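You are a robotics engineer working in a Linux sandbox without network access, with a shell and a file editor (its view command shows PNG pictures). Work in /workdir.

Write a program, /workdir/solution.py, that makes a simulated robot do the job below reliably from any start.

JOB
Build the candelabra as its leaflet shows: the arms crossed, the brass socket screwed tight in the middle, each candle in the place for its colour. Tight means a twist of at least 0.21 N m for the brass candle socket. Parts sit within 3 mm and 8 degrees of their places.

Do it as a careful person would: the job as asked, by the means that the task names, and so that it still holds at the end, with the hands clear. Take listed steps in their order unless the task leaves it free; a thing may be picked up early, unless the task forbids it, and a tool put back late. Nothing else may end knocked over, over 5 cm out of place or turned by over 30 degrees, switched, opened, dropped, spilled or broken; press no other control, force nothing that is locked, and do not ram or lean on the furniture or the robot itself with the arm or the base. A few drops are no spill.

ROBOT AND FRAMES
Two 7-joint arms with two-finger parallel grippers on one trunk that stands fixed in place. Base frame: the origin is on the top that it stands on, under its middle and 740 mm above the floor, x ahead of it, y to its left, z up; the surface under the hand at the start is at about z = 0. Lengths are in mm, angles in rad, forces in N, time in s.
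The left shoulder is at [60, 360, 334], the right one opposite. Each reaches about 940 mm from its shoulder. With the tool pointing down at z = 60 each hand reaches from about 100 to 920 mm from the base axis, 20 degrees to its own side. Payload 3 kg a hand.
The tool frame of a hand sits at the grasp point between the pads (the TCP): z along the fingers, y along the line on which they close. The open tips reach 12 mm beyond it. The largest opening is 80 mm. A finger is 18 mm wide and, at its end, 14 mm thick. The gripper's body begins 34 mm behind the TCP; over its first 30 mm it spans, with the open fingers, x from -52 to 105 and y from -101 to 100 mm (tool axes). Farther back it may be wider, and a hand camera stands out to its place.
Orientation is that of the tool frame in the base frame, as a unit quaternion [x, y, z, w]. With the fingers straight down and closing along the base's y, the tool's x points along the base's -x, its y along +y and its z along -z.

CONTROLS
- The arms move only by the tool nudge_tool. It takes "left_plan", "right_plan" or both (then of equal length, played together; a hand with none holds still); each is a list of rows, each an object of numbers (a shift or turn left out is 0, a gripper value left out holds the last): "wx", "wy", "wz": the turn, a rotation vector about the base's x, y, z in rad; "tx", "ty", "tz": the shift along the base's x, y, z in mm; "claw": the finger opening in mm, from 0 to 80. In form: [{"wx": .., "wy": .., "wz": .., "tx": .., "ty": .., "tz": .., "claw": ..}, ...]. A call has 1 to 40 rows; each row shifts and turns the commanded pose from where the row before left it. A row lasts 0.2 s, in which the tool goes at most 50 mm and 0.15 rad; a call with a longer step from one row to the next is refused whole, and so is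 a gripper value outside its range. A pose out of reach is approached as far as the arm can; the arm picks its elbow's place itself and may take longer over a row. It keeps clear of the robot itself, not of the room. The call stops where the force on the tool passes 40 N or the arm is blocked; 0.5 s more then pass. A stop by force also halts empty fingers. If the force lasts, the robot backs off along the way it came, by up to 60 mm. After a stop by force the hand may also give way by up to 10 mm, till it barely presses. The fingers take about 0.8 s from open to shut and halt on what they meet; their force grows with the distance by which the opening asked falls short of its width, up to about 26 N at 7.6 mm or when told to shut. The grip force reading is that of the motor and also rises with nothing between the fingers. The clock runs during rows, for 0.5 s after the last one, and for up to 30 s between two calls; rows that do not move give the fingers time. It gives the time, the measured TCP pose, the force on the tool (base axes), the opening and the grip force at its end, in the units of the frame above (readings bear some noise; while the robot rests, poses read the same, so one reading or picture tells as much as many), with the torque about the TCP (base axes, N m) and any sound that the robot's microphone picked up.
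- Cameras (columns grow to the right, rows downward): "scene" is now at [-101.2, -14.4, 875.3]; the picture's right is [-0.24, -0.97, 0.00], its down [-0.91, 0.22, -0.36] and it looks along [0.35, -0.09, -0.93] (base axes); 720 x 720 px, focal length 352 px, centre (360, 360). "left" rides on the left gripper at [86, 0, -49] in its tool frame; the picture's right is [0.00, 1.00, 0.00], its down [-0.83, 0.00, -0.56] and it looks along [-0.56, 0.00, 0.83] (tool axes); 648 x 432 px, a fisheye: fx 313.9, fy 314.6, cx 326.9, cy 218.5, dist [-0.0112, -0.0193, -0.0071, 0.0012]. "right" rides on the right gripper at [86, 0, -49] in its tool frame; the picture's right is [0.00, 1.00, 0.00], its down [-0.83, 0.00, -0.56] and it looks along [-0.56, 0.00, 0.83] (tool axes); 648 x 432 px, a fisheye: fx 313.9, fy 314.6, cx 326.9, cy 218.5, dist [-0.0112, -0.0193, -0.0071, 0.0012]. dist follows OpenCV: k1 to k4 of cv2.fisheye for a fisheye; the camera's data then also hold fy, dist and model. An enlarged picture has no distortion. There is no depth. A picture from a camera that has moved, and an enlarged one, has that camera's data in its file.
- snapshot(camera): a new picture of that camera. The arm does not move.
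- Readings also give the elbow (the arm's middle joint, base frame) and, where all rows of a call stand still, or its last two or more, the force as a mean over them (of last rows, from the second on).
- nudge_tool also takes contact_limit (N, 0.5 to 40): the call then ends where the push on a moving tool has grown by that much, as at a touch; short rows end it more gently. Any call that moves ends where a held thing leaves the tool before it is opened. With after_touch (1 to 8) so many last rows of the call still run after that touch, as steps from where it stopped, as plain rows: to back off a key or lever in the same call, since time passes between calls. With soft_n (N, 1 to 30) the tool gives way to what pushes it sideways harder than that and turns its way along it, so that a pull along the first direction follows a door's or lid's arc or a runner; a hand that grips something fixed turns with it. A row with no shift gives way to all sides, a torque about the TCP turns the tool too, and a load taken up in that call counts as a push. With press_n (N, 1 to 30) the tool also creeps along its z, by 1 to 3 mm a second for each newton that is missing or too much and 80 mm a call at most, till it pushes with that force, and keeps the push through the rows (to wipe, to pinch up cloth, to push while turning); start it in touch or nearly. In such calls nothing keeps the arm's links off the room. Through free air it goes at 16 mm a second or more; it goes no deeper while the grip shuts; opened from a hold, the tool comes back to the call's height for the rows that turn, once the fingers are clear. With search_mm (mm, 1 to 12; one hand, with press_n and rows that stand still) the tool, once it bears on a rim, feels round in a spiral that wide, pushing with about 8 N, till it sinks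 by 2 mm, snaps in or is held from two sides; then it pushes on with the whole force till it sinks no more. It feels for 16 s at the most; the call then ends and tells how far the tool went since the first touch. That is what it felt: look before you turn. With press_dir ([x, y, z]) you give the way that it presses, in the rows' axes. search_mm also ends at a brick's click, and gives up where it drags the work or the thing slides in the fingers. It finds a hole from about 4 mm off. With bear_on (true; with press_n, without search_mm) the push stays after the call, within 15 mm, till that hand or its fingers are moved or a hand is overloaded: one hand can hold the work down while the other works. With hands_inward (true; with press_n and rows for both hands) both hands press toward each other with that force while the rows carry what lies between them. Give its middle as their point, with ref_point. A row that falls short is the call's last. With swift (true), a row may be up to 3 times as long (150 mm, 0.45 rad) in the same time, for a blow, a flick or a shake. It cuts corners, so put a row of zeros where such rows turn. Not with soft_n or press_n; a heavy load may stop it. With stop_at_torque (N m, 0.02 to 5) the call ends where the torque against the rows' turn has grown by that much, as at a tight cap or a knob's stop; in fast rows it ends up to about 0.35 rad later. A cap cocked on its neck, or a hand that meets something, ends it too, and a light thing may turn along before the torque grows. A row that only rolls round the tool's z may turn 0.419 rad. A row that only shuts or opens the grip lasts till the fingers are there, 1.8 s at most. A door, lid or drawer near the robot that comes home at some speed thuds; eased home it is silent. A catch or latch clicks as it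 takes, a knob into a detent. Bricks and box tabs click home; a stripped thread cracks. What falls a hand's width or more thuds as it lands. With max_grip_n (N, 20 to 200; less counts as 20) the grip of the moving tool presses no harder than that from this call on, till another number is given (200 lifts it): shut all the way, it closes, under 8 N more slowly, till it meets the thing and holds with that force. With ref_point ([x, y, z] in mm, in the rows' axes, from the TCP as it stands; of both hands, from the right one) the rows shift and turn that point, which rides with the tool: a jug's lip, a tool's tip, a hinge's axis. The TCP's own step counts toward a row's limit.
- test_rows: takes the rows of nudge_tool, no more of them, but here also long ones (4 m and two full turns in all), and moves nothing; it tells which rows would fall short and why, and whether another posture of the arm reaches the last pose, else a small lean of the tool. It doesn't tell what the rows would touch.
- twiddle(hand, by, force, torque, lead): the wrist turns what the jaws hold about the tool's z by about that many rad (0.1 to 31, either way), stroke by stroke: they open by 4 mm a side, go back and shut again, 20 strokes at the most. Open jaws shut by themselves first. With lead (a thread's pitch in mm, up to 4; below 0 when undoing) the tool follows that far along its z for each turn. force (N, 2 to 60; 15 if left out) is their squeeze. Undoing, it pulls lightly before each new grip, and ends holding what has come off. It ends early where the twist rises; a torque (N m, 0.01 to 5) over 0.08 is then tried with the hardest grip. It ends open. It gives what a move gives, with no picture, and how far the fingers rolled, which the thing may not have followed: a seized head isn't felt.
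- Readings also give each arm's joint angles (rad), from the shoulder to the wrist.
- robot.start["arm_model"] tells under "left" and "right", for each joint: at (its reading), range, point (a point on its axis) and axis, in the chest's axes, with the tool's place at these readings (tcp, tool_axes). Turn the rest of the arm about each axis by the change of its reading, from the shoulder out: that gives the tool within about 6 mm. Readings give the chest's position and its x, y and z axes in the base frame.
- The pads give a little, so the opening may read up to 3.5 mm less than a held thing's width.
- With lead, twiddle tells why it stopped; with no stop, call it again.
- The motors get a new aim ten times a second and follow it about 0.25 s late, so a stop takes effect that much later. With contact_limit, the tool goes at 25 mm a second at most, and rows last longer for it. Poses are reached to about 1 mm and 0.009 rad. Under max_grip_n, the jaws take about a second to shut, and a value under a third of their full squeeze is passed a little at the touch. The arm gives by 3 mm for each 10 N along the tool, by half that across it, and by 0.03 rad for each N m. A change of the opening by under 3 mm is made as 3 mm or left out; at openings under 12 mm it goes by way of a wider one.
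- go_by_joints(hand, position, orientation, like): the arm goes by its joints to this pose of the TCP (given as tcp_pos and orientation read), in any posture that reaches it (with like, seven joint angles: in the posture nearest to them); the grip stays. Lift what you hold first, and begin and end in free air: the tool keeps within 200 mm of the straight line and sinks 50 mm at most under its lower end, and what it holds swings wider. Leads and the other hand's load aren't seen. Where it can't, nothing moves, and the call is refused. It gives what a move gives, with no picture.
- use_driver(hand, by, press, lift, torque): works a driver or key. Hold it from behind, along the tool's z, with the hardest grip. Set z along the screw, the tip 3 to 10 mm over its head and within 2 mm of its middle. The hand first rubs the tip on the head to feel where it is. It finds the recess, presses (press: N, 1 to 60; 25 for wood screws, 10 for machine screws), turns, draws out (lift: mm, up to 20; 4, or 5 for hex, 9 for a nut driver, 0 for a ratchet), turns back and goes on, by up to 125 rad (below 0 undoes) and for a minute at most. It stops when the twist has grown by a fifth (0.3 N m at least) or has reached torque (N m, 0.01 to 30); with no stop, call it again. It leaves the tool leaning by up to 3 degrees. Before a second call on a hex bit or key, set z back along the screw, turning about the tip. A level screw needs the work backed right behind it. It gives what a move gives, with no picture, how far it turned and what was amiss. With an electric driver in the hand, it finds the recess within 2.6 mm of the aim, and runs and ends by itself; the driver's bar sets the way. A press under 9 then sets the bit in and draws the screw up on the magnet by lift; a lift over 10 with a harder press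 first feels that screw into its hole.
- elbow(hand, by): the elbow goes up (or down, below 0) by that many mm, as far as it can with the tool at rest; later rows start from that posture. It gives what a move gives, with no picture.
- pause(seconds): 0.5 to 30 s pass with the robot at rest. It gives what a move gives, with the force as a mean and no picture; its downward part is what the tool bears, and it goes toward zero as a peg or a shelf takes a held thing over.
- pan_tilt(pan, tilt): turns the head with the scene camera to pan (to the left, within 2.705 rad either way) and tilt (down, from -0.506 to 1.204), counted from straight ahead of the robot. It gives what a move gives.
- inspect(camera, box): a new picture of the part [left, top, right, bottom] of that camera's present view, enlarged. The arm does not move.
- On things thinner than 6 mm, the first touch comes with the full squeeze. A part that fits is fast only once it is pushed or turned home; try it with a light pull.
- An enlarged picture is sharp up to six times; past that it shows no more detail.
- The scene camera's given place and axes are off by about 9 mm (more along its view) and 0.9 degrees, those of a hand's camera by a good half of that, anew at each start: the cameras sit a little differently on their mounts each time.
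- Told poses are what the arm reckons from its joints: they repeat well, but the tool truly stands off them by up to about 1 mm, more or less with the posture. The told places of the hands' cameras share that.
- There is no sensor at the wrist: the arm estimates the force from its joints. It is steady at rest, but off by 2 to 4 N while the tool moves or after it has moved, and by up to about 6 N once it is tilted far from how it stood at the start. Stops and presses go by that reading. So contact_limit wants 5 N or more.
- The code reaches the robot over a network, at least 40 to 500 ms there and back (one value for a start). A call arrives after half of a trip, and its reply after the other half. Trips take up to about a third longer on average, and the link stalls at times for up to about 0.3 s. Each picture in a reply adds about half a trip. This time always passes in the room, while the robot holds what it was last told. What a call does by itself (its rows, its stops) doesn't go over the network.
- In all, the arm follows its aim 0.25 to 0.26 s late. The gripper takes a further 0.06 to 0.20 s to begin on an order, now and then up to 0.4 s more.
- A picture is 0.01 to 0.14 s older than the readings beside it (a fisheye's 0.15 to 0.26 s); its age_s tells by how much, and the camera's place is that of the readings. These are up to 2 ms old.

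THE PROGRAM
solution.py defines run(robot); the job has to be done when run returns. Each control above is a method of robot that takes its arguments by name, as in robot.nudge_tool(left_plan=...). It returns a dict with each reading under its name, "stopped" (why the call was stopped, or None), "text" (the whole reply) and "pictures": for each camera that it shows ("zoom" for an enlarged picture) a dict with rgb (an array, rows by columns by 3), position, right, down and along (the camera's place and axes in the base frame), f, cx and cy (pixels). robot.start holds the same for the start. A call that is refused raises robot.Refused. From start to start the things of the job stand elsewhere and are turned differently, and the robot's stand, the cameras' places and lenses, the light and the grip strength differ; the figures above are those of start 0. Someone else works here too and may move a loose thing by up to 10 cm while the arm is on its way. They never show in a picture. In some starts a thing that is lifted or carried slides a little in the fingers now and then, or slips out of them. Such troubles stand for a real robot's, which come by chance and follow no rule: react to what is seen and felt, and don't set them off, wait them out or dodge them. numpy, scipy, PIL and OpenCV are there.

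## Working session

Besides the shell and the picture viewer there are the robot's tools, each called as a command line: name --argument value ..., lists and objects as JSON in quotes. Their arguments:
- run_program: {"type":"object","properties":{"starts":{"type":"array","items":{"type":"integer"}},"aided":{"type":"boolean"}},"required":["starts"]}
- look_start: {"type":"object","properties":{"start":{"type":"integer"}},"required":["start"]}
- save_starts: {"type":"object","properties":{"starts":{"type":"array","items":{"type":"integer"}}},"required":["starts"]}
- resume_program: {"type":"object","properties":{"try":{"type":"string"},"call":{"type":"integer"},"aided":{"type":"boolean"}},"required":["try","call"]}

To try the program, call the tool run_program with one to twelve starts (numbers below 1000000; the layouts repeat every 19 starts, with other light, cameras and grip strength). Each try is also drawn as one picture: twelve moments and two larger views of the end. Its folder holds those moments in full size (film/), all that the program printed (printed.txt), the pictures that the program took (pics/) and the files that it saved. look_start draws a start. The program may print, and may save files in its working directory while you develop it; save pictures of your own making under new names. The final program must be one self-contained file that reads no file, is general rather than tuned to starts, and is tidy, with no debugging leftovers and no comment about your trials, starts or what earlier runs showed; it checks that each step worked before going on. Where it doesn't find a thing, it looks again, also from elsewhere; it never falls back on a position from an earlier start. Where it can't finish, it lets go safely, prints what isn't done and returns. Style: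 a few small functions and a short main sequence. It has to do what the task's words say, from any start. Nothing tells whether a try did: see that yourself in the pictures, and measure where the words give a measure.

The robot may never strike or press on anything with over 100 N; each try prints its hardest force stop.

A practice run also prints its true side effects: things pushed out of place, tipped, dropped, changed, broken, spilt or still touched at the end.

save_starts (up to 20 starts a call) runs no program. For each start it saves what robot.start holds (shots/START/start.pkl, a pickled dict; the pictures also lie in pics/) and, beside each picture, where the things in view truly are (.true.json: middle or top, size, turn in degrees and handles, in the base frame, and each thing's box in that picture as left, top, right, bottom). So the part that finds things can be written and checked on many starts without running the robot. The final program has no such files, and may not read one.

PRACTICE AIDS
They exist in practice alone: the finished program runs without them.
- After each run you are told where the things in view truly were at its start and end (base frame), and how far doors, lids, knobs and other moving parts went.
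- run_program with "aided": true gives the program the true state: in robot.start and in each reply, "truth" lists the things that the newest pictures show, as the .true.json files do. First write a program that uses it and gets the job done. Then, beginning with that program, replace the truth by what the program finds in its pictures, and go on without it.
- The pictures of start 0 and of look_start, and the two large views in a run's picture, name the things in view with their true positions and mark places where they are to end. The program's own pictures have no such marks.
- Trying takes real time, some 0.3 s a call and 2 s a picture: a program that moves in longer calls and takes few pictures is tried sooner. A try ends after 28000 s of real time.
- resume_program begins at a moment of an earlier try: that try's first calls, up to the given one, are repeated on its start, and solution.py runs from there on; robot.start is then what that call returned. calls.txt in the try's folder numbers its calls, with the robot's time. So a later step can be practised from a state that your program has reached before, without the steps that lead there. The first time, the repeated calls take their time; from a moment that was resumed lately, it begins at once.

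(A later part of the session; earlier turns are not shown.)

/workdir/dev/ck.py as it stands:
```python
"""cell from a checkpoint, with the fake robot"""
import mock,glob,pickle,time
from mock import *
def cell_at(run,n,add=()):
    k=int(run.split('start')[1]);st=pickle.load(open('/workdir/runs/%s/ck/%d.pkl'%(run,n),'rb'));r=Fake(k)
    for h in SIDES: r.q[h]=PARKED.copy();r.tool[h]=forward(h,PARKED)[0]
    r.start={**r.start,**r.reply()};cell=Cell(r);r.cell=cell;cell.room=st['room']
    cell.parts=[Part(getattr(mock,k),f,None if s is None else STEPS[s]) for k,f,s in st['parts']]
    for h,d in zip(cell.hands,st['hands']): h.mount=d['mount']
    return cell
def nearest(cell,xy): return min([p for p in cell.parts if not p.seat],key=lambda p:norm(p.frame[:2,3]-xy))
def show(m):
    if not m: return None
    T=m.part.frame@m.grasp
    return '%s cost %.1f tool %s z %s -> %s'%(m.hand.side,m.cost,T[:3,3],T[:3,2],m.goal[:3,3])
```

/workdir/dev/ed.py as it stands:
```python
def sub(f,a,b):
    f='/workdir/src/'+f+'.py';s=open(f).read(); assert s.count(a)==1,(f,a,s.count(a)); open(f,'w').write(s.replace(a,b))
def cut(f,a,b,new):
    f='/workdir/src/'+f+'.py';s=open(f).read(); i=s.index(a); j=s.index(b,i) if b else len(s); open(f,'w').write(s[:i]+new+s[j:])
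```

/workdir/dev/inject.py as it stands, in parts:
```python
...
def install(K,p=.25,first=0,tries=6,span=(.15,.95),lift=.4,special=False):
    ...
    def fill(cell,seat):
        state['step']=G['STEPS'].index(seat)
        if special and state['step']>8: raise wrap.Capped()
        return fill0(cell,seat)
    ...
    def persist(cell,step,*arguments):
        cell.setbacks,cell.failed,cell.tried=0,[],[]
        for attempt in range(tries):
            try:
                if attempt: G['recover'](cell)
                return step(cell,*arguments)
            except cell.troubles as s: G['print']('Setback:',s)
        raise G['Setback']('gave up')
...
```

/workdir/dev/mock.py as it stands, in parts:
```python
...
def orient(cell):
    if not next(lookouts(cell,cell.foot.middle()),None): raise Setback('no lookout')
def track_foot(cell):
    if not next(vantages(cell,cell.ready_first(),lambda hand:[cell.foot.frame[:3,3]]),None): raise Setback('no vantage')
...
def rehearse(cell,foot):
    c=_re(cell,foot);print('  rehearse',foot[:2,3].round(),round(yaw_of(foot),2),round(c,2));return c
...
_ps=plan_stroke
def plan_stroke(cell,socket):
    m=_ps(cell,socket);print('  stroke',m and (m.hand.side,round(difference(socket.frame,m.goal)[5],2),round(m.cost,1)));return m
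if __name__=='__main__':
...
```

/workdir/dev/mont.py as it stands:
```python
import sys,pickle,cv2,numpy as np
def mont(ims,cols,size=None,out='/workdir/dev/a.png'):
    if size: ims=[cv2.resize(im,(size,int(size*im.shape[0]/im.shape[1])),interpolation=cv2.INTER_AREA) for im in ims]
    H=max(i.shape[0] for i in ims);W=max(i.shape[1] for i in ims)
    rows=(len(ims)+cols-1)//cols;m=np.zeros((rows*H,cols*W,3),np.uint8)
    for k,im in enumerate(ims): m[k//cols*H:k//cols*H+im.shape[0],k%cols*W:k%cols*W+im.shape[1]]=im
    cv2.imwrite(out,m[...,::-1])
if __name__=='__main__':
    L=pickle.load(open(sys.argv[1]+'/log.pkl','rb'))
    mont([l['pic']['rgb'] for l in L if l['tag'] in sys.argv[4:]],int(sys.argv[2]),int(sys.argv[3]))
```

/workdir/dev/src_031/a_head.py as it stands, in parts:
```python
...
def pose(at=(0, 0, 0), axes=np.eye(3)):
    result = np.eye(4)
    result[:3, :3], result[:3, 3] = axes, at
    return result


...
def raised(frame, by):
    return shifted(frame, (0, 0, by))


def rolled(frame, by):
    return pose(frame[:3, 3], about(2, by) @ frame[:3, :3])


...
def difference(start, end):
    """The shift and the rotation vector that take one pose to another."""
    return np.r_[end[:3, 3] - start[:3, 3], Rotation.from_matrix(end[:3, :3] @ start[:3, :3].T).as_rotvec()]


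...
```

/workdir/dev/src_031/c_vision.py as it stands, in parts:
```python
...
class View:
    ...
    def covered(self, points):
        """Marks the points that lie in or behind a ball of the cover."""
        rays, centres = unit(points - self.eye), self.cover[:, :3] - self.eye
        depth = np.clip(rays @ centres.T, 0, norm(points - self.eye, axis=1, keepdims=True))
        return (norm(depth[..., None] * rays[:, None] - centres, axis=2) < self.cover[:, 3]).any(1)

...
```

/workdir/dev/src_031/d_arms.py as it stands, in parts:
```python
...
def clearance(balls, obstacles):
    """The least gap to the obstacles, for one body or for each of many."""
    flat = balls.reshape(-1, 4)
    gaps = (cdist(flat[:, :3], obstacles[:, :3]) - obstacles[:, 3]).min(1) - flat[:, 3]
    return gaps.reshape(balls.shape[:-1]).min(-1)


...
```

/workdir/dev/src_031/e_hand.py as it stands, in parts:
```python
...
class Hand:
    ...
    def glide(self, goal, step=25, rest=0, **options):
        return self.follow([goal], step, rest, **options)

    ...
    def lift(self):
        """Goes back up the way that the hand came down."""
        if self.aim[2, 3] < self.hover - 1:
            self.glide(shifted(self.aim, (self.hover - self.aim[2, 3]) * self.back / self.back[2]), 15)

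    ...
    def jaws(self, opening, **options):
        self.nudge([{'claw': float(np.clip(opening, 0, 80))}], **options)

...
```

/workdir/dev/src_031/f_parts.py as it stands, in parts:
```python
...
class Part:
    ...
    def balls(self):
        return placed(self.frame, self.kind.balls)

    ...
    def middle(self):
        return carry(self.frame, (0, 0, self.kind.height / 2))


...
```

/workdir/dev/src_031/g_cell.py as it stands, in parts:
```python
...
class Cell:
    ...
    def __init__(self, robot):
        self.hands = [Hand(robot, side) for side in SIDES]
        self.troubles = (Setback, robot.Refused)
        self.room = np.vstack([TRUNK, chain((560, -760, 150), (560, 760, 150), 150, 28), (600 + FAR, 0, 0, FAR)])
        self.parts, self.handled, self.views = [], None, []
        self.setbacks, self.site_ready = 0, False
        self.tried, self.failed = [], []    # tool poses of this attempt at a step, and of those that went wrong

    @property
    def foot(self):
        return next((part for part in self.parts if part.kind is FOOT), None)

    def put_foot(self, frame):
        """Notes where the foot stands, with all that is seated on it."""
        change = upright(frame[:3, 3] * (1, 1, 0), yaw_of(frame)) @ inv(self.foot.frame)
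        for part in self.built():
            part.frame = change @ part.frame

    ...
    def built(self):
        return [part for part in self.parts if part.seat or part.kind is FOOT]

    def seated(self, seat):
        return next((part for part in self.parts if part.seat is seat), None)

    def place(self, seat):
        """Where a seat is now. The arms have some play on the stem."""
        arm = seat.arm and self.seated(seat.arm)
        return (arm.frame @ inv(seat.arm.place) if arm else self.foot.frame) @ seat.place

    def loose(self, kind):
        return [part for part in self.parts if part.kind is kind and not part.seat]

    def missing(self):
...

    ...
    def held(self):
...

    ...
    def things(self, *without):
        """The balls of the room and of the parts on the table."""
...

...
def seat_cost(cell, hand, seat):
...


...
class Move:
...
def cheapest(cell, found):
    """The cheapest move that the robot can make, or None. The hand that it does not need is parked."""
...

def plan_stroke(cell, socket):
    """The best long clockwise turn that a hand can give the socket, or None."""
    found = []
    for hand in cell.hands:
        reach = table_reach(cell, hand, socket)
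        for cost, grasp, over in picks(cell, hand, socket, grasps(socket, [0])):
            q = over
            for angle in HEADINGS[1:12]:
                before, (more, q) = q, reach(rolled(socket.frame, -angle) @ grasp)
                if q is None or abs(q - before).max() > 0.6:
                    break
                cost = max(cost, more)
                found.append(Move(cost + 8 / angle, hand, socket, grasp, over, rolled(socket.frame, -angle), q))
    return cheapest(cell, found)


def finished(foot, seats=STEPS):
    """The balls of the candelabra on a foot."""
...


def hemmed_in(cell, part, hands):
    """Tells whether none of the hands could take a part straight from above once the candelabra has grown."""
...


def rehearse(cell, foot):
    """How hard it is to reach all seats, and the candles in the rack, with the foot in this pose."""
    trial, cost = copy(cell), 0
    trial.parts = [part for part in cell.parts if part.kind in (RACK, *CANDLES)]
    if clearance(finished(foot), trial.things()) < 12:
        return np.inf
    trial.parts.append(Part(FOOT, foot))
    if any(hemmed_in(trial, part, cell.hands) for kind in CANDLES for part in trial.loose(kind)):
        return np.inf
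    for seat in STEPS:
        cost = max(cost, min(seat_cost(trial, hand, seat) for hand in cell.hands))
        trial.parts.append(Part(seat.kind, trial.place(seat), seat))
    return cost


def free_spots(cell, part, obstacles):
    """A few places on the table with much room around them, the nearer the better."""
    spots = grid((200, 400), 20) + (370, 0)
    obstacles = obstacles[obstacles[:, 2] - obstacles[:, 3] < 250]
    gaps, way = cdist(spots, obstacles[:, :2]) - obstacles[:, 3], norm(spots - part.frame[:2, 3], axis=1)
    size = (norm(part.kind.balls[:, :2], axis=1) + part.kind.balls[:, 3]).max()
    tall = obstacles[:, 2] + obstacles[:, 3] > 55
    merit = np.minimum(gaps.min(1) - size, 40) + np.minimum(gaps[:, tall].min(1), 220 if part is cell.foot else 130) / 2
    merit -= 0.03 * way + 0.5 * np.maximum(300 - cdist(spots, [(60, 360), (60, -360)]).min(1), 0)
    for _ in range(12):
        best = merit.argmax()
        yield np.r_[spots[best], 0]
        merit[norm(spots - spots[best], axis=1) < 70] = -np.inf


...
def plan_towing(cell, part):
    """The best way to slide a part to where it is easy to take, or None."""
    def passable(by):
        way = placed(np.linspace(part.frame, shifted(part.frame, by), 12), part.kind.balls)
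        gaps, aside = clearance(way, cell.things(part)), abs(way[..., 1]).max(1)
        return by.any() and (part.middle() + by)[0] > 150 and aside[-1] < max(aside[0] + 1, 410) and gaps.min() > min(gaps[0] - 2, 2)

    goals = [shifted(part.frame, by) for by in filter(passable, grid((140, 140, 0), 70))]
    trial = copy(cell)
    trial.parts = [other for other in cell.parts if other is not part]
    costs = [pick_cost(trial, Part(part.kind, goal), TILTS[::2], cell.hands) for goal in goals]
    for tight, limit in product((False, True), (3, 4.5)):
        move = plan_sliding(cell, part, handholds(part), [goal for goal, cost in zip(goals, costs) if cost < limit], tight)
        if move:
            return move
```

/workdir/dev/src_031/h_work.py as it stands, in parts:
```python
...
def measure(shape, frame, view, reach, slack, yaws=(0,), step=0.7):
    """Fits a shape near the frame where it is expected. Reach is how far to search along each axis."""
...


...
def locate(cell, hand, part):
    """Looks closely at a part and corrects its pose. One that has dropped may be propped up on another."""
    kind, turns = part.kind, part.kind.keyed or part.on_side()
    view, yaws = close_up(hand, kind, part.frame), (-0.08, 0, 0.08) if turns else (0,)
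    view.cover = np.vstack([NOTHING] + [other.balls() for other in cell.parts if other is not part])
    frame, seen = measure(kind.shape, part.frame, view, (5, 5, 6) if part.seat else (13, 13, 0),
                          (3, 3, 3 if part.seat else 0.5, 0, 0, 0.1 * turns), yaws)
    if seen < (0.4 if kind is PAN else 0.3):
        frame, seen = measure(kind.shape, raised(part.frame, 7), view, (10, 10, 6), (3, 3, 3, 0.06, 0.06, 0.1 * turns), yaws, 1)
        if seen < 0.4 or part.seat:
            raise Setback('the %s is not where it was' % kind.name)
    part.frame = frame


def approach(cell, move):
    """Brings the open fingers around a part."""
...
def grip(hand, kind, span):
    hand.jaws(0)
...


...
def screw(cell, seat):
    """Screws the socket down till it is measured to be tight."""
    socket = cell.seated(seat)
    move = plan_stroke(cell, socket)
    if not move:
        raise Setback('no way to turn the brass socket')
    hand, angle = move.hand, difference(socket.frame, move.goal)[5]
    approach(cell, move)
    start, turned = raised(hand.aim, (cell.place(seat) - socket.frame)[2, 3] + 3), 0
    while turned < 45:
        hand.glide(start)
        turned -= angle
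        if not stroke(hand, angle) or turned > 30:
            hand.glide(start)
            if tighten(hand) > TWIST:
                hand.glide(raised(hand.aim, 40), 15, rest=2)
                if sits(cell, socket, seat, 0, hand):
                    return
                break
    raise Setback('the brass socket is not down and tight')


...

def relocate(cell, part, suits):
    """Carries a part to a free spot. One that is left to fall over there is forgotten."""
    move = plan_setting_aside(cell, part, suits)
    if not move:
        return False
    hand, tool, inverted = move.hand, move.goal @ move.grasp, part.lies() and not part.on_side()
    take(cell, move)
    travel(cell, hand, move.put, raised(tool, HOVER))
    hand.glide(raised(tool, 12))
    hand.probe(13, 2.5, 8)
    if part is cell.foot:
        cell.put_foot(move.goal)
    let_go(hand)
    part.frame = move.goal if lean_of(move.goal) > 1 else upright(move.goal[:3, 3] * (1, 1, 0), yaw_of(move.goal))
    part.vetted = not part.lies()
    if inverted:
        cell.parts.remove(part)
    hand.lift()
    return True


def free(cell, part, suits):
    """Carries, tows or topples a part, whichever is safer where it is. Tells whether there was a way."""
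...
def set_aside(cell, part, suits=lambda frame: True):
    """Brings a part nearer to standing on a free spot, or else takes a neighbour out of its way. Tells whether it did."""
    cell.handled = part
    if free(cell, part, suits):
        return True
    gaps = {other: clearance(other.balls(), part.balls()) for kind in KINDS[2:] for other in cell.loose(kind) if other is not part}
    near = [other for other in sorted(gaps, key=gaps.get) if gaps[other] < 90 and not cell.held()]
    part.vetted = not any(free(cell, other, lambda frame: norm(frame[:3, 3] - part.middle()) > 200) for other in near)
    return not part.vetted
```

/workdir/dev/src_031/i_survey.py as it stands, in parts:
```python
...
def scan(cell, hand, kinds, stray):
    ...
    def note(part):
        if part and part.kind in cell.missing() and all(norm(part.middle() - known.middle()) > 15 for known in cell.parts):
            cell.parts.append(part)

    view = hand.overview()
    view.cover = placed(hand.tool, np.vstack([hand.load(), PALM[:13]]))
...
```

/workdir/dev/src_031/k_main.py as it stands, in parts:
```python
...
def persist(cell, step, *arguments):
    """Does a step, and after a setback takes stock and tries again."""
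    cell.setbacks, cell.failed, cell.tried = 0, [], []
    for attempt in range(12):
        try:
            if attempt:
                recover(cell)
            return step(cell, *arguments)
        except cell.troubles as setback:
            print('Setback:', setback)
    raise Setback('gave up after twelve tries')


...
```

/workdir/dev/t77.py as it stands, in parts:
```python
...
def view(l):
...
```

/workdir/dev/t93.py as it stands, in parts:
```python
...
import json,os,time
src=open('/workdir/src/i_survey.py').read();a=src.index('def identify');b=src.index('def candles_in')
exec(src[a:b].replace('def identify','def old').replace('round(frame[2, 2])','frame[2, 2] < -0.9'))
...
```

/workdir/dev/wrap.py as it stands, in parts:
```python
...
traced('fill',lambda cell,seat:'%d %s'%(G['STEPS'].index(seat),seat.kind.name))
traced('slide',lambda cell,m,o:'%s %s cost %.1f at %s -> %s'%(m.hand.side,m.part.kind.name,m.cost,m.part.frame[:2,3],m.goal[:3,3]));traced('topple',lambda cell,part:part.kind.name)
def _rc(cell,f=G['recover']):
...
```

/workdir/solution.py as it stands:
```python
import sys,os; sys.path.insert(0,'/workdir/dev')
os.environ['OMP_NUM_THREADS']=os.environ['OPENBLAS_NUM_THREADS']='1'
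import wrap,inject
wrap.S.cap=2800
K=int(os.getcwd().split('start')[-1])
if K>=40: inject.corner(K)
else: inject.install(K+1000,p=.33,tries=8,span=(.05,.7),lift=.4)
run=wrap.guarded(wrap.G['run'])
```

```bash
cd /workdir/dev; ./ev 031 40 41 42 43 44 45 | cut -c1-90 | uniq -f1 | awk '{k=$0; sub(/^[0-9]+ /,"",k); gsub(/[-0-9]/,"",k); c[k]++; if($1=="=="){delete c; print} else if(c[k]<=3) print}'; ./ev 031 35 | tail -22
```

```text
== 40
154 ! the drip pan slipped out of the fingers
167 aside drip pan [370 -367 0 ]
184 aside brass socket [300 380 15 ] lean 1.571
207 aside brass socket [409 -358 15 ] lean 1.571
228 aside silver socket [543 61 0 ]
275 INJECT put silver socket [379 -107 0 ] stands
642 ! the silver socket slipped out of the fingers
749 aside silver socket [379 -107 0 ]
755 SLIDE left silver socket at [379 -107] -> [309 -107 0 ]
848 ! the cream candle slipped out of the fingers
== 41
292 INJECT put silver socket [296 -5 21] lies
299 ! the left arm did not get through
453 ! the drip pan slipped out of the fingers
764 ! the silver socket is not where it was
827 aside silver socket [296 -5 21] lean 1.571
831 SLIDE left silver socket at [296 -5] -> [366 -75 21]
836 ! the silver socket is not where it was
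865 aside silver socket [293 -2 13] lean 1.571
865 ! no way to bring the silver socket to its place
916 aside silver socket [292 -2 13] lean 1.571
916 ! no way to bring the silver socket to its place
939 ! no way to bring the silver socket to its place
1142 PRINT Not done (gave up after twelve tries): silver socket, red c
== 42
226 INJECT put silver socket [465 292 0 ] stands
243 INJECT put brass collar [404 184 0 ] stands
349 aside brass collar [404 184 0 ]
354 SLIDE right brass collar at [404 184] -> [334 184 0 ]
585 aside drip pan [203 -549 0 ]
631 aside drip pan [280 -383 0 ]
674 aside drip pan [395 -444 0 ]
769 aside silver socket [465 292 0 ]
769 aside silver socket [436 -377 0 ]
815 aside silver socket [465 292 0 ]
815 ! no way to bring the silver socket to its place
871 ! no way to bring the silver socket to its place
923 ! no way to bring the silver socket to its place
1344 PRINT Not done (gave up after twelve tries): silver socket, red c
== 43
216 ! the silver socket slipped out of the fingers
244 aside silver socket [189 -224 0 ]
275 ! the silver socket is not where it was
387 aside short arm [334 202 0 ]
404 ! the short arm slipped out of the fingers
798 aside drip pan [314 -494 0 ]
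836 ! the drip pan slipped out of the fingers
981 aside silver socket [464 -369 0 ]
== 44
226 INJECT put silver socket [239 -164 0 ] stands
244 INJECT put long bead [487 244 0 ] stands
244 aside long bead [487 244 0 ]
251 SLIDE left long bead at [487 244] -> [487 384 0 ]
255 ! the long bead is not where it was
358 LUMP [(239, 487, 244, 27), (121, 79, -739, 48)]
358 aside stray part [487 244 -2 ]
377 ! could not find: long bead
483 ! the short arm slipped out of the fingers
949 aside silver socket [239 -164 0 ]
949 ! no way to bring the silver socket to its place
1043 LUMP [(298, 442, 32, 38), (144, -35, 140, 69), (91, 79, -741, 45)
1043 aside stray part [442 32 -2 ]
1059 ! could not find: silver socket
1163 LUMP [(803, 420, 54, 25), (569, 481, -71, 47), (41, 454, 224, 73)
1163 aside stray part [420 54 -2 ]
1174 ! the orange candle is not where it was
1224 aside silver socket [239 -164 0 ]
1224 ! no way to bring the silver socket to its place
1302 aside silver socket [239 -164 0 ]
1302 ! no way to bring the silver socket to its place
1388 LUMP [(96, -36, -139, 70)]
1388 ! could not find: silver socket
1611 LUMP [(87, -36, -138, 70)]
1611 ! could not find: silver socket
1830 LUMP [(78, -36, -138, 70)]
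1830 PRINT Not done (gave up after twelve tries): silver socket, red c
== 45
224 ! the fingers did not get around the brass socket
243 aside brass socket [369 317 15 ] lean 1.571
276 ! the silver socket slipped out of the fingers
907 ! the orange candle slipped out of the fingers
934 ! the silver socket is not where it was
947 aside silver socket [331 -89 0 ]
1003 DROP red candle [290 98 300]
1032 aside red candle [315 110 10 ] lean 1.571
1090 DROP cream candle [214 -29 325]
1118 aside cream candle [207 -56 10 ] lean 1.571
1178 DROP cream candle [451 340 230]
1196 aside cream candle [450 329 10 ] lean 1.571
1205 ! the cream candle is not where it was
1253 aside cream candle [451 331 10 ] lean 1.571
1262 ! the cream candle is not where it was
1317 aside cream candle [451 334 10 ] lean 1.571
1326 ! the cream candle is not where it was
1346 aside cream candle [450 330 10 ] lean 1.571
1355 ! the cream candle is not where it was
1405 aside cream candle [450 348 10 ] lean 1.571
1412 ! the cream candle is not where it was
1461 aside cream candle [451 336 10 ] lean 1.571
1467 ! the cream candle is not where it was
1487 aside cream candle [450 330 10 ] lean 1.571
1494 ! the cream candle is not where it was
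1494 PRINT Not done (gave up): cream candle, orange candle, orange can
```

```bash
cd /workdir/dev; ./w 031_start41 292 304 230; ./w 031_start35 1196 1205 150; python -c "
from mont import mont
import cv2,glob
g=lambda r,n:cv2.imread(sorted(glob.glob('/workdir/runs/%s/ov/%04d_*'%(r,n)))[0])[...,::-1]
mont([g('031_start35',1205),g('031_start35',1262),g('031_start44',255),g('031_start41',836)],4,390)
"
```

```text
292 l by=[-21.05 -36.45 28.8] -> [261.2 -66.0 51.9] F [-1.3 0.0 -1.0] gap 60.5 0.0 
292 INJECT put silver socket [296.03 -5.11 21.75] lies
296 TAKE left round bead cost 6.1 at [622.94 392.35] -> [415.45 371.44 0.]
297 l claw=49.0 -> [261.3 -65.9 51.7] F [-1.1 -0.2 -1.2] gap 49.3 0.1 
298 go left {'position': [261.27 -65.5 161.16]} REFUSED it found no way there; nothing moved
299 l by=[0.11 0.01 109.48] -> [262.0 -68.0 116.8] F [1.4 -2.3 -1.4] gap 49.3 0.1 left hand out of reach approached as far as the arm can: row 3 (row 3: the arm would meet the other arm; short by 17.0 mm and 0.0 rad)
299 PRINT Setback: the left arm did not get through
299 RECOVER 
299 CHECKPOINT 299 recover
301 go_by l [196.3 104.61 369.0] -> [196.2 104.8 368.8] F [1.4 -2.8 0.4] gap 49.3 0.1 q [1.07 -0.61 0.01 2.51 0. 1.59 -0.] 
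303 fit fit_foot peg [220.18 60.31 -1.56] yaw 2.278 lean 0.007 moved [0.14 -1.36 -1.56] seen 0.70
1196 SET_ASIDE cream candle [450.88 329.86 10.5] yaw -1.709 lean 1.571
1200 TAKE left cream candle cost 4.3 at [450.88 329.86] -> [550. 400. 0.]
1201 go_by l [532.69 342.5 380.45] -> [533.1 342.3 380.5] F [2.4 2.1 -1.2] gap 36.7 0.1 q [0.54 -0.55 -0.62 2.62 1.12 0.56 -1.09] stops so far: 1 the 
1202 go_by l [383.78 339.18 175.65] -> [383.4 339.0 175.9] F [2.0 -0.6 -1.8] gap 36.7 0.0 q [1.55 -0.42 -1.22 2.68 2.18 -0.55 -2.14] stops so far: 1 t
1203 go_by l [383.78 339.18 65.65] -> [383.9 339.2 65.6] F [0.9 -0.1 -0.7] gap 36.7 0.0 q [0.76 0.21 -0.42 2.72 2.15 0.03 -1.93] stops so far: 1 the h
1205 fit locate ORANGE [449.26 337.09 10.49] yaw -1.625 lean 1.571 moved [-1.62 7.22 -0.01] seen 0.28
1205 fit locate ORANGE [449.08 337.08 12.04] yaw -1.625 lean 1.583 moved [-1.8 7.22 -5.46] seen 0.28
1205 PRINT Setback: the cream candle is not where it was
1205 RECOVER 
1205 CHECKPOINT 1205 recover
```

View /workdir/dev/a.png

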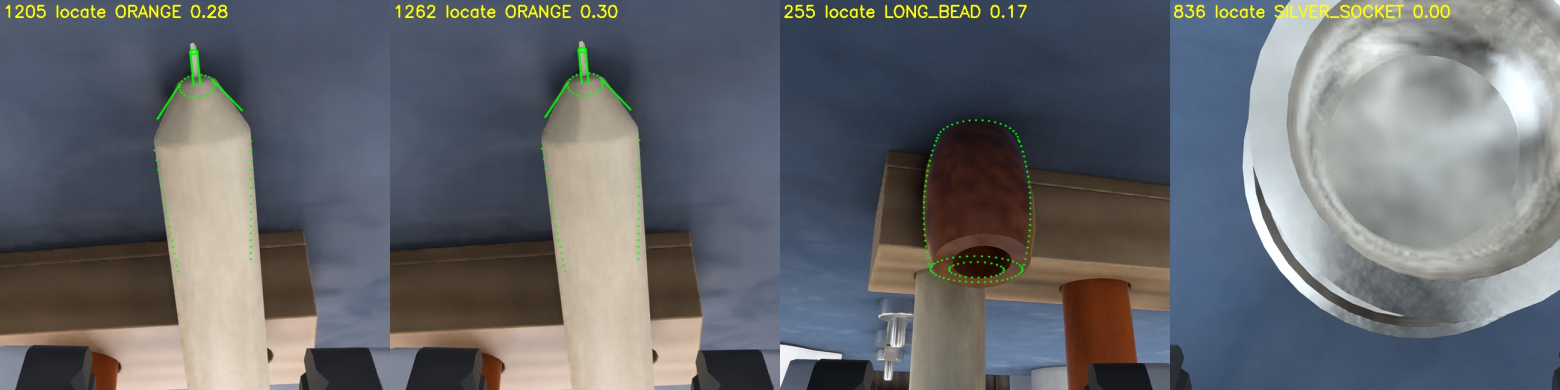

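```bash
cd /workdir/dev; python - <<'E'
from ed import *
sub('g_cell','''        self.tried, self.failed = [], []    # tool poses of this attempt at a step, and of those that went wrong
''','''        self.tried, self.failed = [], []    # tool poses of this attempt at a step, and of those that went wrong
        self.refuted = []                   # places where a close look did not bear out a part
''')
sub('k_main','cell.setbacks, cell.failed, cell.tried = 0, [], []','cell.setbacks, cell.failed, cell.tried, cell.refuted = 0, [], [], []')
sub('h_work','''    frame, seen = measure(kind.shape, part.frame, view, (5, 5, 6)''','''    if view.covered(part.balls()[:, :3]).mean() > 0.6:
        return
    frame, seen = measure(kind.shape, part.frame, view, (5, 5, 6)''')
sub('h_work','"""Looks closely at a part and corrects its pose. One that has dropped may be propped up on another."""','"""Looks closely at a part, unless it is hidden, and corrects its pose. One that has dropped may be propped up on another."""')
sub('h_work','''        if seen < 0.4 or part.seat:
''','''        if seen < 0.4 or part.seat:
            cell.refuted.append(part.middle())
''')
sub('i_survey','''        if part and part.kind in cell.missing() and all(norm(part.middle() - known.middle()) > 15 for known in cell.parts):
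            cell.parts.append(part)
''','''        if part and part.kind in cell.missing() and all(norm(part.middle() - known.middle()) > 15 for known in cell.parts):
            if sum(norm(part.middle() - place) < 35 for place in cell.refuted) < 2:
                cell.parts.append(part)
''')
sub('g_cell','''def plan_stroke(cell, socket):
    """The best long clockwise turn that a hand can give the socket, or None."""''','''def plan_stroke(cell, socket, toll):
    """The best clockwise turn that a hand can give the socket, or None. Toll tells the cost of each angle."""''')
sub('g_cell','''                found.append(Move(cost + 8 / angle, hand, socket, grasp, over, rolled(socket.frame, -angle), q))
    return cheapest(cell, found)''','''                found.append(Move(cost + toll(angle), hand, socket, grasp, over, rolled(socket.frame, -angle), q))
    return cheapest(cell, [move for move in found if move.cost < np.inf])''')
sub('h_work','move = plan_stroke(cell, socket)','move = plan_stroke(cell, socket, lambda angle: 8 / angle)')
sub('g_cell','''def free_spots(''','''def plan_swivelling(cell, part):
    """The best way to turn the screwed candelabra by its empty brass socket off a part that is under an arm, or None."""
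    def pans(angle):
        return np.array([np.r_[(rolled(cell.foot.frame, -angle) @ seat.place)[:3, 3] + 15 * UP, 28] for seat in STEPS[7:11]])

    def room(angle):
        return norm(pans(angle)[:, :2] - part.middle()[:2], axis=1).min()

    @cache
    def toll(angle):
        swept = np.vstack([pans(some) for some in np.linspace(0, angle, 20)])
        if room(angle) < 50 or clearance(swept, cell.things(*cell.built())) < 0:
            return np.inf
        return rehearse(cell, rolled(cell.foot.frame, -angle)) + angle + 0.1 * max(75 - room(angle), 0)

    if room(0) < 50 and cell.seated(STEPS[6]) and cell.loose(RED) and not cell.held():
        return plan_stroke(cell, cell.seated(STEPS[6]), toll)


def free_spots(''')
sub('h_work','''def relocate(''','''def swivel(cell, part):
    """Turns the candelabra so that it no longer overhangs a part."""
    move = plan_swivelling(cell, part)
    if move:
        angle = difference(move.part.frame, move.goal)[5]
        approach(cell, move)
        grip(move.hand, BRASS_SOCKET, BRASS_SOCKET.width)
        cell.put_foot(rolled(cell.foot.frame, angle))
        move.hand.glide(raised(rolled(move.hand.aim, angle), 2), 6)
        move.hand.jaws(BRASS_SOCKET.width + 12)
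        move.hand.lift()
        track_foot(cell)
        orient(cell)
    return bool(move)


def relocate(''')
sub('h_work','''    if free(cell, part, suits):
        return True''','''    if free(cell, part, suits) or swivel(cell, part):
        return True''')
E
sed -i 's/^def plan_stroke(cell,socket):/def plan_stroke(cell,socket,toll):/; s/m=_ps(cell,socket);/m=_ps(cell,socket,toll);/' mock.py
sed -i 's/cell.setbacks,cell.failed,cell.tried=0,\[\],\[\]/cell.setbacks,cell.failed,cell.tried,cell.refuted=0,[],[],[]/' inject.py
sed -i "s/traced('topple',lambda cell,part:part.kind.name)/traced('topple',lambda cell,part:part.kind.name);traced('swivel',lambda cell,part:part.kind.name)/" wrap.py; sed -i 's/TOPPLE|/TOPPLE|SWIVEL|/' ev
cat > t105.py <<'E'
from ck import *
for run,n,xy in(('031_start41',865,(293,-2)),('031_start42',815,(465,292)),('031_start44',949,(239,-164))):
    cell=cell_at(run,n);p=nearest(cell,xy);t=time.time();cell.all=list(cell.parts)
    m=plan_swivelling(cell,p);print(run,show(m),'%.1fs'%(time.time()-t))
    mock.LOG=[];cell.site_ready=True
    for q in cell.parts: q.vetted=True
    for seat in STEPS:
        if not cell.seated(seat): fill(cell,seat)
    print(mock.LOG,cell.hands[0].robot.hits[:3])
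E
OMP_NUM_THREADS=1 python t105.py 2>&1 | cut -c1-220
```

```text
  rehearse [220.  61.] 1.72 inf
  rehearse [220.  61.] 1.46 inf
  rehearse [220.  61.] 1.2 inf
  rehearse [220.  61.] 0.15 inf
  rehearse [220.  61.] -0.11 inf
  rehearse [220.  61.] -0.37 inf
  stroke None
031_start41 None 0.9s
  rehearse [220.  61.] 1.72 inf
  rehearse [220.  61.] 1.46 inf
  rehearse [220.  61.] 1.2 inf
  rehearse [220.  61.] 0.15 inf
  rehearse [220.  61.] -0.11 inf
  rehearse [220.  61.] -0.37 inf
  stroke None
  aside silver socket [293.  -2.] -> [293.  -2.] lies FAILED
Traceback (most recent call last):
  File "/workdir/dev/t105.py", line 8, in <module>
    if not cell.seated(seat): fill(cell,seat)
                              ~~~~^^^^^^^^^^^
  File "/workdir/src/k_main.py", line 129, in fill
    raise Setback('no way to bring the %s to its place' % seat.kind.name)
mock.Setback: no way to bring the silver socket to its place
```

```bash
cd /workdir/dev; python - <<'E'
from ed import *
sub('g_cell','''        cost = max(cost, min(seat_cost(trial, hand, seat) for hand in cell.hands))
''','''        if not cell.seated(seat):
            cost = max(cost, min(seat_cost(trial, hand, seat) for hand in cell.hands))
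''')
sub('g_cell','How hard it is to reach all seats,','How hard it is to reach the empty seats,')
E
cat > t106.py <<'E'
from ck import *
for run,n,xy in(('031_start41',865,(293,-2)),('031_start42',815,(465,292)),('031_start44',949,(239,-164))):
    cell=cell_at(run,n);print(run,[STEPS.index(p.seat) for p in cell.parts if p.seat][-3:],[p.kind.name for p in cell.parts if not p.seat])
    for a in (0,.52,.79,1.05,2.1,2.36,2.6):
        foot=rolled(cell.foot.frame,-a);trial=copy(cell);trial.parts=[p for p in cell.parts if p.kind in (RACK,*CANDLES)];out=[]
        c=clearance(finished(foot),trial.things());trial.parts.append(Part(FOOT,foot));h=[hemmed_in(trial,p,cell.hands) for k in CANDLES for p in trial.loose(k)]
        for seat in STEPS:
            if not cell.seated(seat): out.append(min(seat_cost(trial,x,seat) for x in cell.hands))
            trial.parts.append(Part(seat.kind,trial.place(seat),seat))
        print(a,round(c),sum(h),np.array(out))
E
OMP_NUM_THREADS=1 python t106.py
```

```text
031_start41 [2, 7, 12] ['foot', 'rack', 'orange candle', 'cream candle', 'red candle', 'orange candle', 'cream candle', 'silver socket']
0 66 1 [0.12 0.18 0.73 0.13 2.62 0.25]
0.52 62 1 [0.3  0.18 0.92 0.28 0.5  0.55]
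0.79 70 1 [0.22 0.18 2.2  0.43 0.51 0.54]
1.05 80 1 [0.22 0.18 1.29 0.23 0.44 0.95]
2.1 27 1 [0.29 0.18 0.21 0.18 0.31 3.43]
2.36 42 1 [0.4  0.18 0.3  0.28 0.33 4.83]
2.6 63 1 [0.58 0.18 0.29 0.42 0.3  3.07]
031_start42 [0, 6, 4] ['foot', 'silver socket', 'rack', 'orange candle', 'cream candle', 'red candle', 'orange candle', 'cream candle']
0 99 0 [0.19 0.07 1.06 0.25 0.3  0.25]
0.52 105 0 [0.09 0.07 0.79 0.21 0.35 0.14]
0.79 121 0 [0.15 0.07 0.58 0.17 0.35 0.14]
1.05 123 0 [0.15 0.07 0.38 0.13 0.43 0.51]
2.1 123 0 [0.81 0.07 0.11 0.52 0.57 1.3 ]
2.36 138 0 [0.97 0.07 0.07 0.72 0.97 0.97]
2.6 127 0 [1.1  0.07 0.42 0.98 0.3  0.67]
031_start44 [2, 0, 3] ['foot', 'silver socket', 'rack', 'orange candle', 'cream candle', 'red candle', 'orange candle', 'cream candle']
0 111 0 [0.2  0.45 0.24 0.53 0.2  0.52]
0.52 91 0 [0.14 0.45 0.24 0.2  0.25 0.32]
0.79 94 0 [0.17 0.45 0.29 0.19 0.24 0.26]
1.05 101 0 [0.15 0.45 0.28 0.16 0.36 1.17]
2.1 96 0 [0.33 0.45 0.16 0.22 0.41 0.42]
2.36 117 0 [0.22 0.45 0.14 0.32 0.45 0.48]
2.6 126 0 [0.37 0.45 0.19 0.44 0.45 0.42]
```

```bash
cd /workdir/dev; python - <<'E'
from ed import *
sub('g_cell','''    if any(hemmed_in(trial, part, cell.hands) for kind in CANDLES for part in trial.loose(kind)):
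        return np.inf
''','''    cost = 7 * any(hemmed_in(trial, part, cell.hands) for kind in CANDLES for part in trial.loose(kind))
''')
sub('g_cell','''    trial, cost = copy(cell), 0
''','''    trial = copy(cell)
''')
E
OMP_NUM_THREADS=1 python t105.py 2>&1 | grep -v rehearse | cut -c1-220
```

```text
  stroke ('right', np.float64(-0.79), np.float64(10.5))
031_start41 right cost 10.5 tool [220.35  61.39 151.9 ] z [ 0.  0. -1.] -> [220.35  61.39 122.9 ] 5.6s
  stroke ('right', np.float64(-0.79), np.float64(10.5))
Traceback (most recent call last):
  File "/workdir/dev/t105.py", line 8, in <module>
    if not cell.seated(seat): fill(cell,seat)
                              ~~~~^^^^^^^^^^^
  File "/workdir/src/k_main.py", line 127, in fill
    if not hands or not any(clear_for(cell, part, hands) for part in spares):
                        ~~~^^^^^^^^^^^^^^^^^^^^^^^^^^^^^^^^^^^^^^^^^^^^^^^^^
  File "/workdir/src/k_main.py", line 127, in <genexpr>
    if not hands or not any(clear_for(cell, part, hands) for part in spares):
                            ~~~~~~~~~^^^^^^^^^^^^^^^^^^^
  File "/workdir/src/k_main.py", line 70, in clear_for
    moved = set_aside(cell, part, lambda frame: not hemmed_in(cell, Part(part.kind, frame), hands))
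  File "/workdir/dev/mock.py", line 64, in set_aside
    was=part.frame[:2,3];ok=_sa(cell,part,*a);print('  aside',part.kind.name,was.round(),'->',part.frame[:2,3].round(),'lies' if part.lies() else '','' if ok else 'FAILED');return ok
                            ~~~^^^^^^^^^^^^^^
  File "/workdir/src/h_work.py", line 317, in set_aside
    if free(cell, part, suits) or swivel(cell, part):
                                  ~~~~~~^^^^^^^^^^^^
  File "/workdir/src/h_work.py", line 277, in swivel
    track_foot(cell)
    ~~~~~~~~~~^^^^^^
  File "/workdir/dev/mock.py", line 57, in track_foot
    if not next(vantages(cell,cell.ready_first(),lambda hand:[cell.foot.frame[:3,3]]),None): raise Setback('no vantage')
                                                                                             ^^^^^^^^^^^^^^^^^^^^^^^^^^^
mock.Setback: no vantage
```

```bash
cd /workdir; wc -l src/*; ls dev | head -150; cat dev/t105.py; cat dev/build.sh
```

```text
  100 src/a_head.py
  117 src/b_shapes.py
  146 src/c_vision.py
  173 src/d_arms.py
  129 src/e_hand.py
  116 src/f_parts.py
  429 src/g_cell.py
  322 src/h_work.py
  261 src/i_survey.py
   36 src/j_calibrate.py
  154 src/k_main.py
 1983 total
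__pycache__
a.png
b.png
ba1.py
ba2.py
brass.pkl
build.sh
cal.py
ck.py
devsol.py
dims.py
dry.py
e1.py
e10.py
e11.py
e2.py
e3.py
e4.py
e5.py
e6.py
e7.py
e8.py
e9.py
ed.py
ev
ex.py
feat.pkl
findpic.py
geo.py
inject.py
kin.py
layouts.pkl
load.py
lost.pk
m0.npy
m0.png
m1.npy
m1.png
m1.txt
m2.png
m2.txt
m3.png
mL0.npy
mR0.npy
mR1.npy
mR17.npy
mR4.npy
mock.py
mock_ed.py
mont.py
o0.txt
o1.txt
o2.txt
ovm.py
prof.py
prof2.py
prof3.py
rep.py
rep2.py
rnd
rnd.py
s
sol_019.py
solution_025.py
src_015
src_017
src_019
src_022
src_023
src_024
src_025
src_028
src_029
src_030
src_031
stems.pk
t1.py
t10.py
t100.py
t101.py
t102.py
t103.py
t104.py
t105.py
t106.py
t11.py
t12.py
t13.py
t14.py
t15.py
t16.py
t17.py
t18.py
t19.py
t2.py
t20.py
t21.py
t22.py
t23.py
t24.py
t25.py
t26.py
t3.py
t30.py
t31.py
t32.npy
t32.py
t33.py
t34.py
t35.py
t36.py
t37.py
t38.py
t39.py
t4.py
t40.py
t41.py
t42.py
t43.py
t44.py
t5.py
t50.py
t51.py
t52.py
t53.py
t54.py
t55.py
t56.py
t6.py
t60.py
t61.py
t62.py
t63.py
t64.py
t65.py
t66.py
t67.py
t68.py
t69.py
t7.py
t70.py
t71.py
t72.py
t73.py
t74.py
t75.py
t76.py
t77.py
t78.py
t79.py
from ck import *
for run,n,xy in(('031_start41',865,(293,-2)),('031_start42',815,(465,292)),('031_start44',949,(239,-164))):
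    cell=cell_at(run,n);p=nearest(cell,xy);t=time.time();cell.all=list(cell.parts)
    m=plan_swivelling(cell,p);print(run,show(m),'%.1fs'%(time.time()-t))
    mock.LOG=[];cell.site_ready=True
    for q in cell.parts: q.vetted=True
    for seat in STEPS:
        if not cell.seated(seat): fill(cell,seat)
    print(mock.LOG,cell.hands[0].robot.hits[:3])
#!/bin/sh
cat /workdir/src/*.py | python -c "
import sys,re
s=sys.stdin.read()
s=re.sub(r'\n+(# -{20,})',r'\n\n\n\1',s)
open('/workdir/solution.py','w').write(s.rstrip()+'\n')"
python -m py_compile /workdir/solution.py && wc /workdir/solution.py
```

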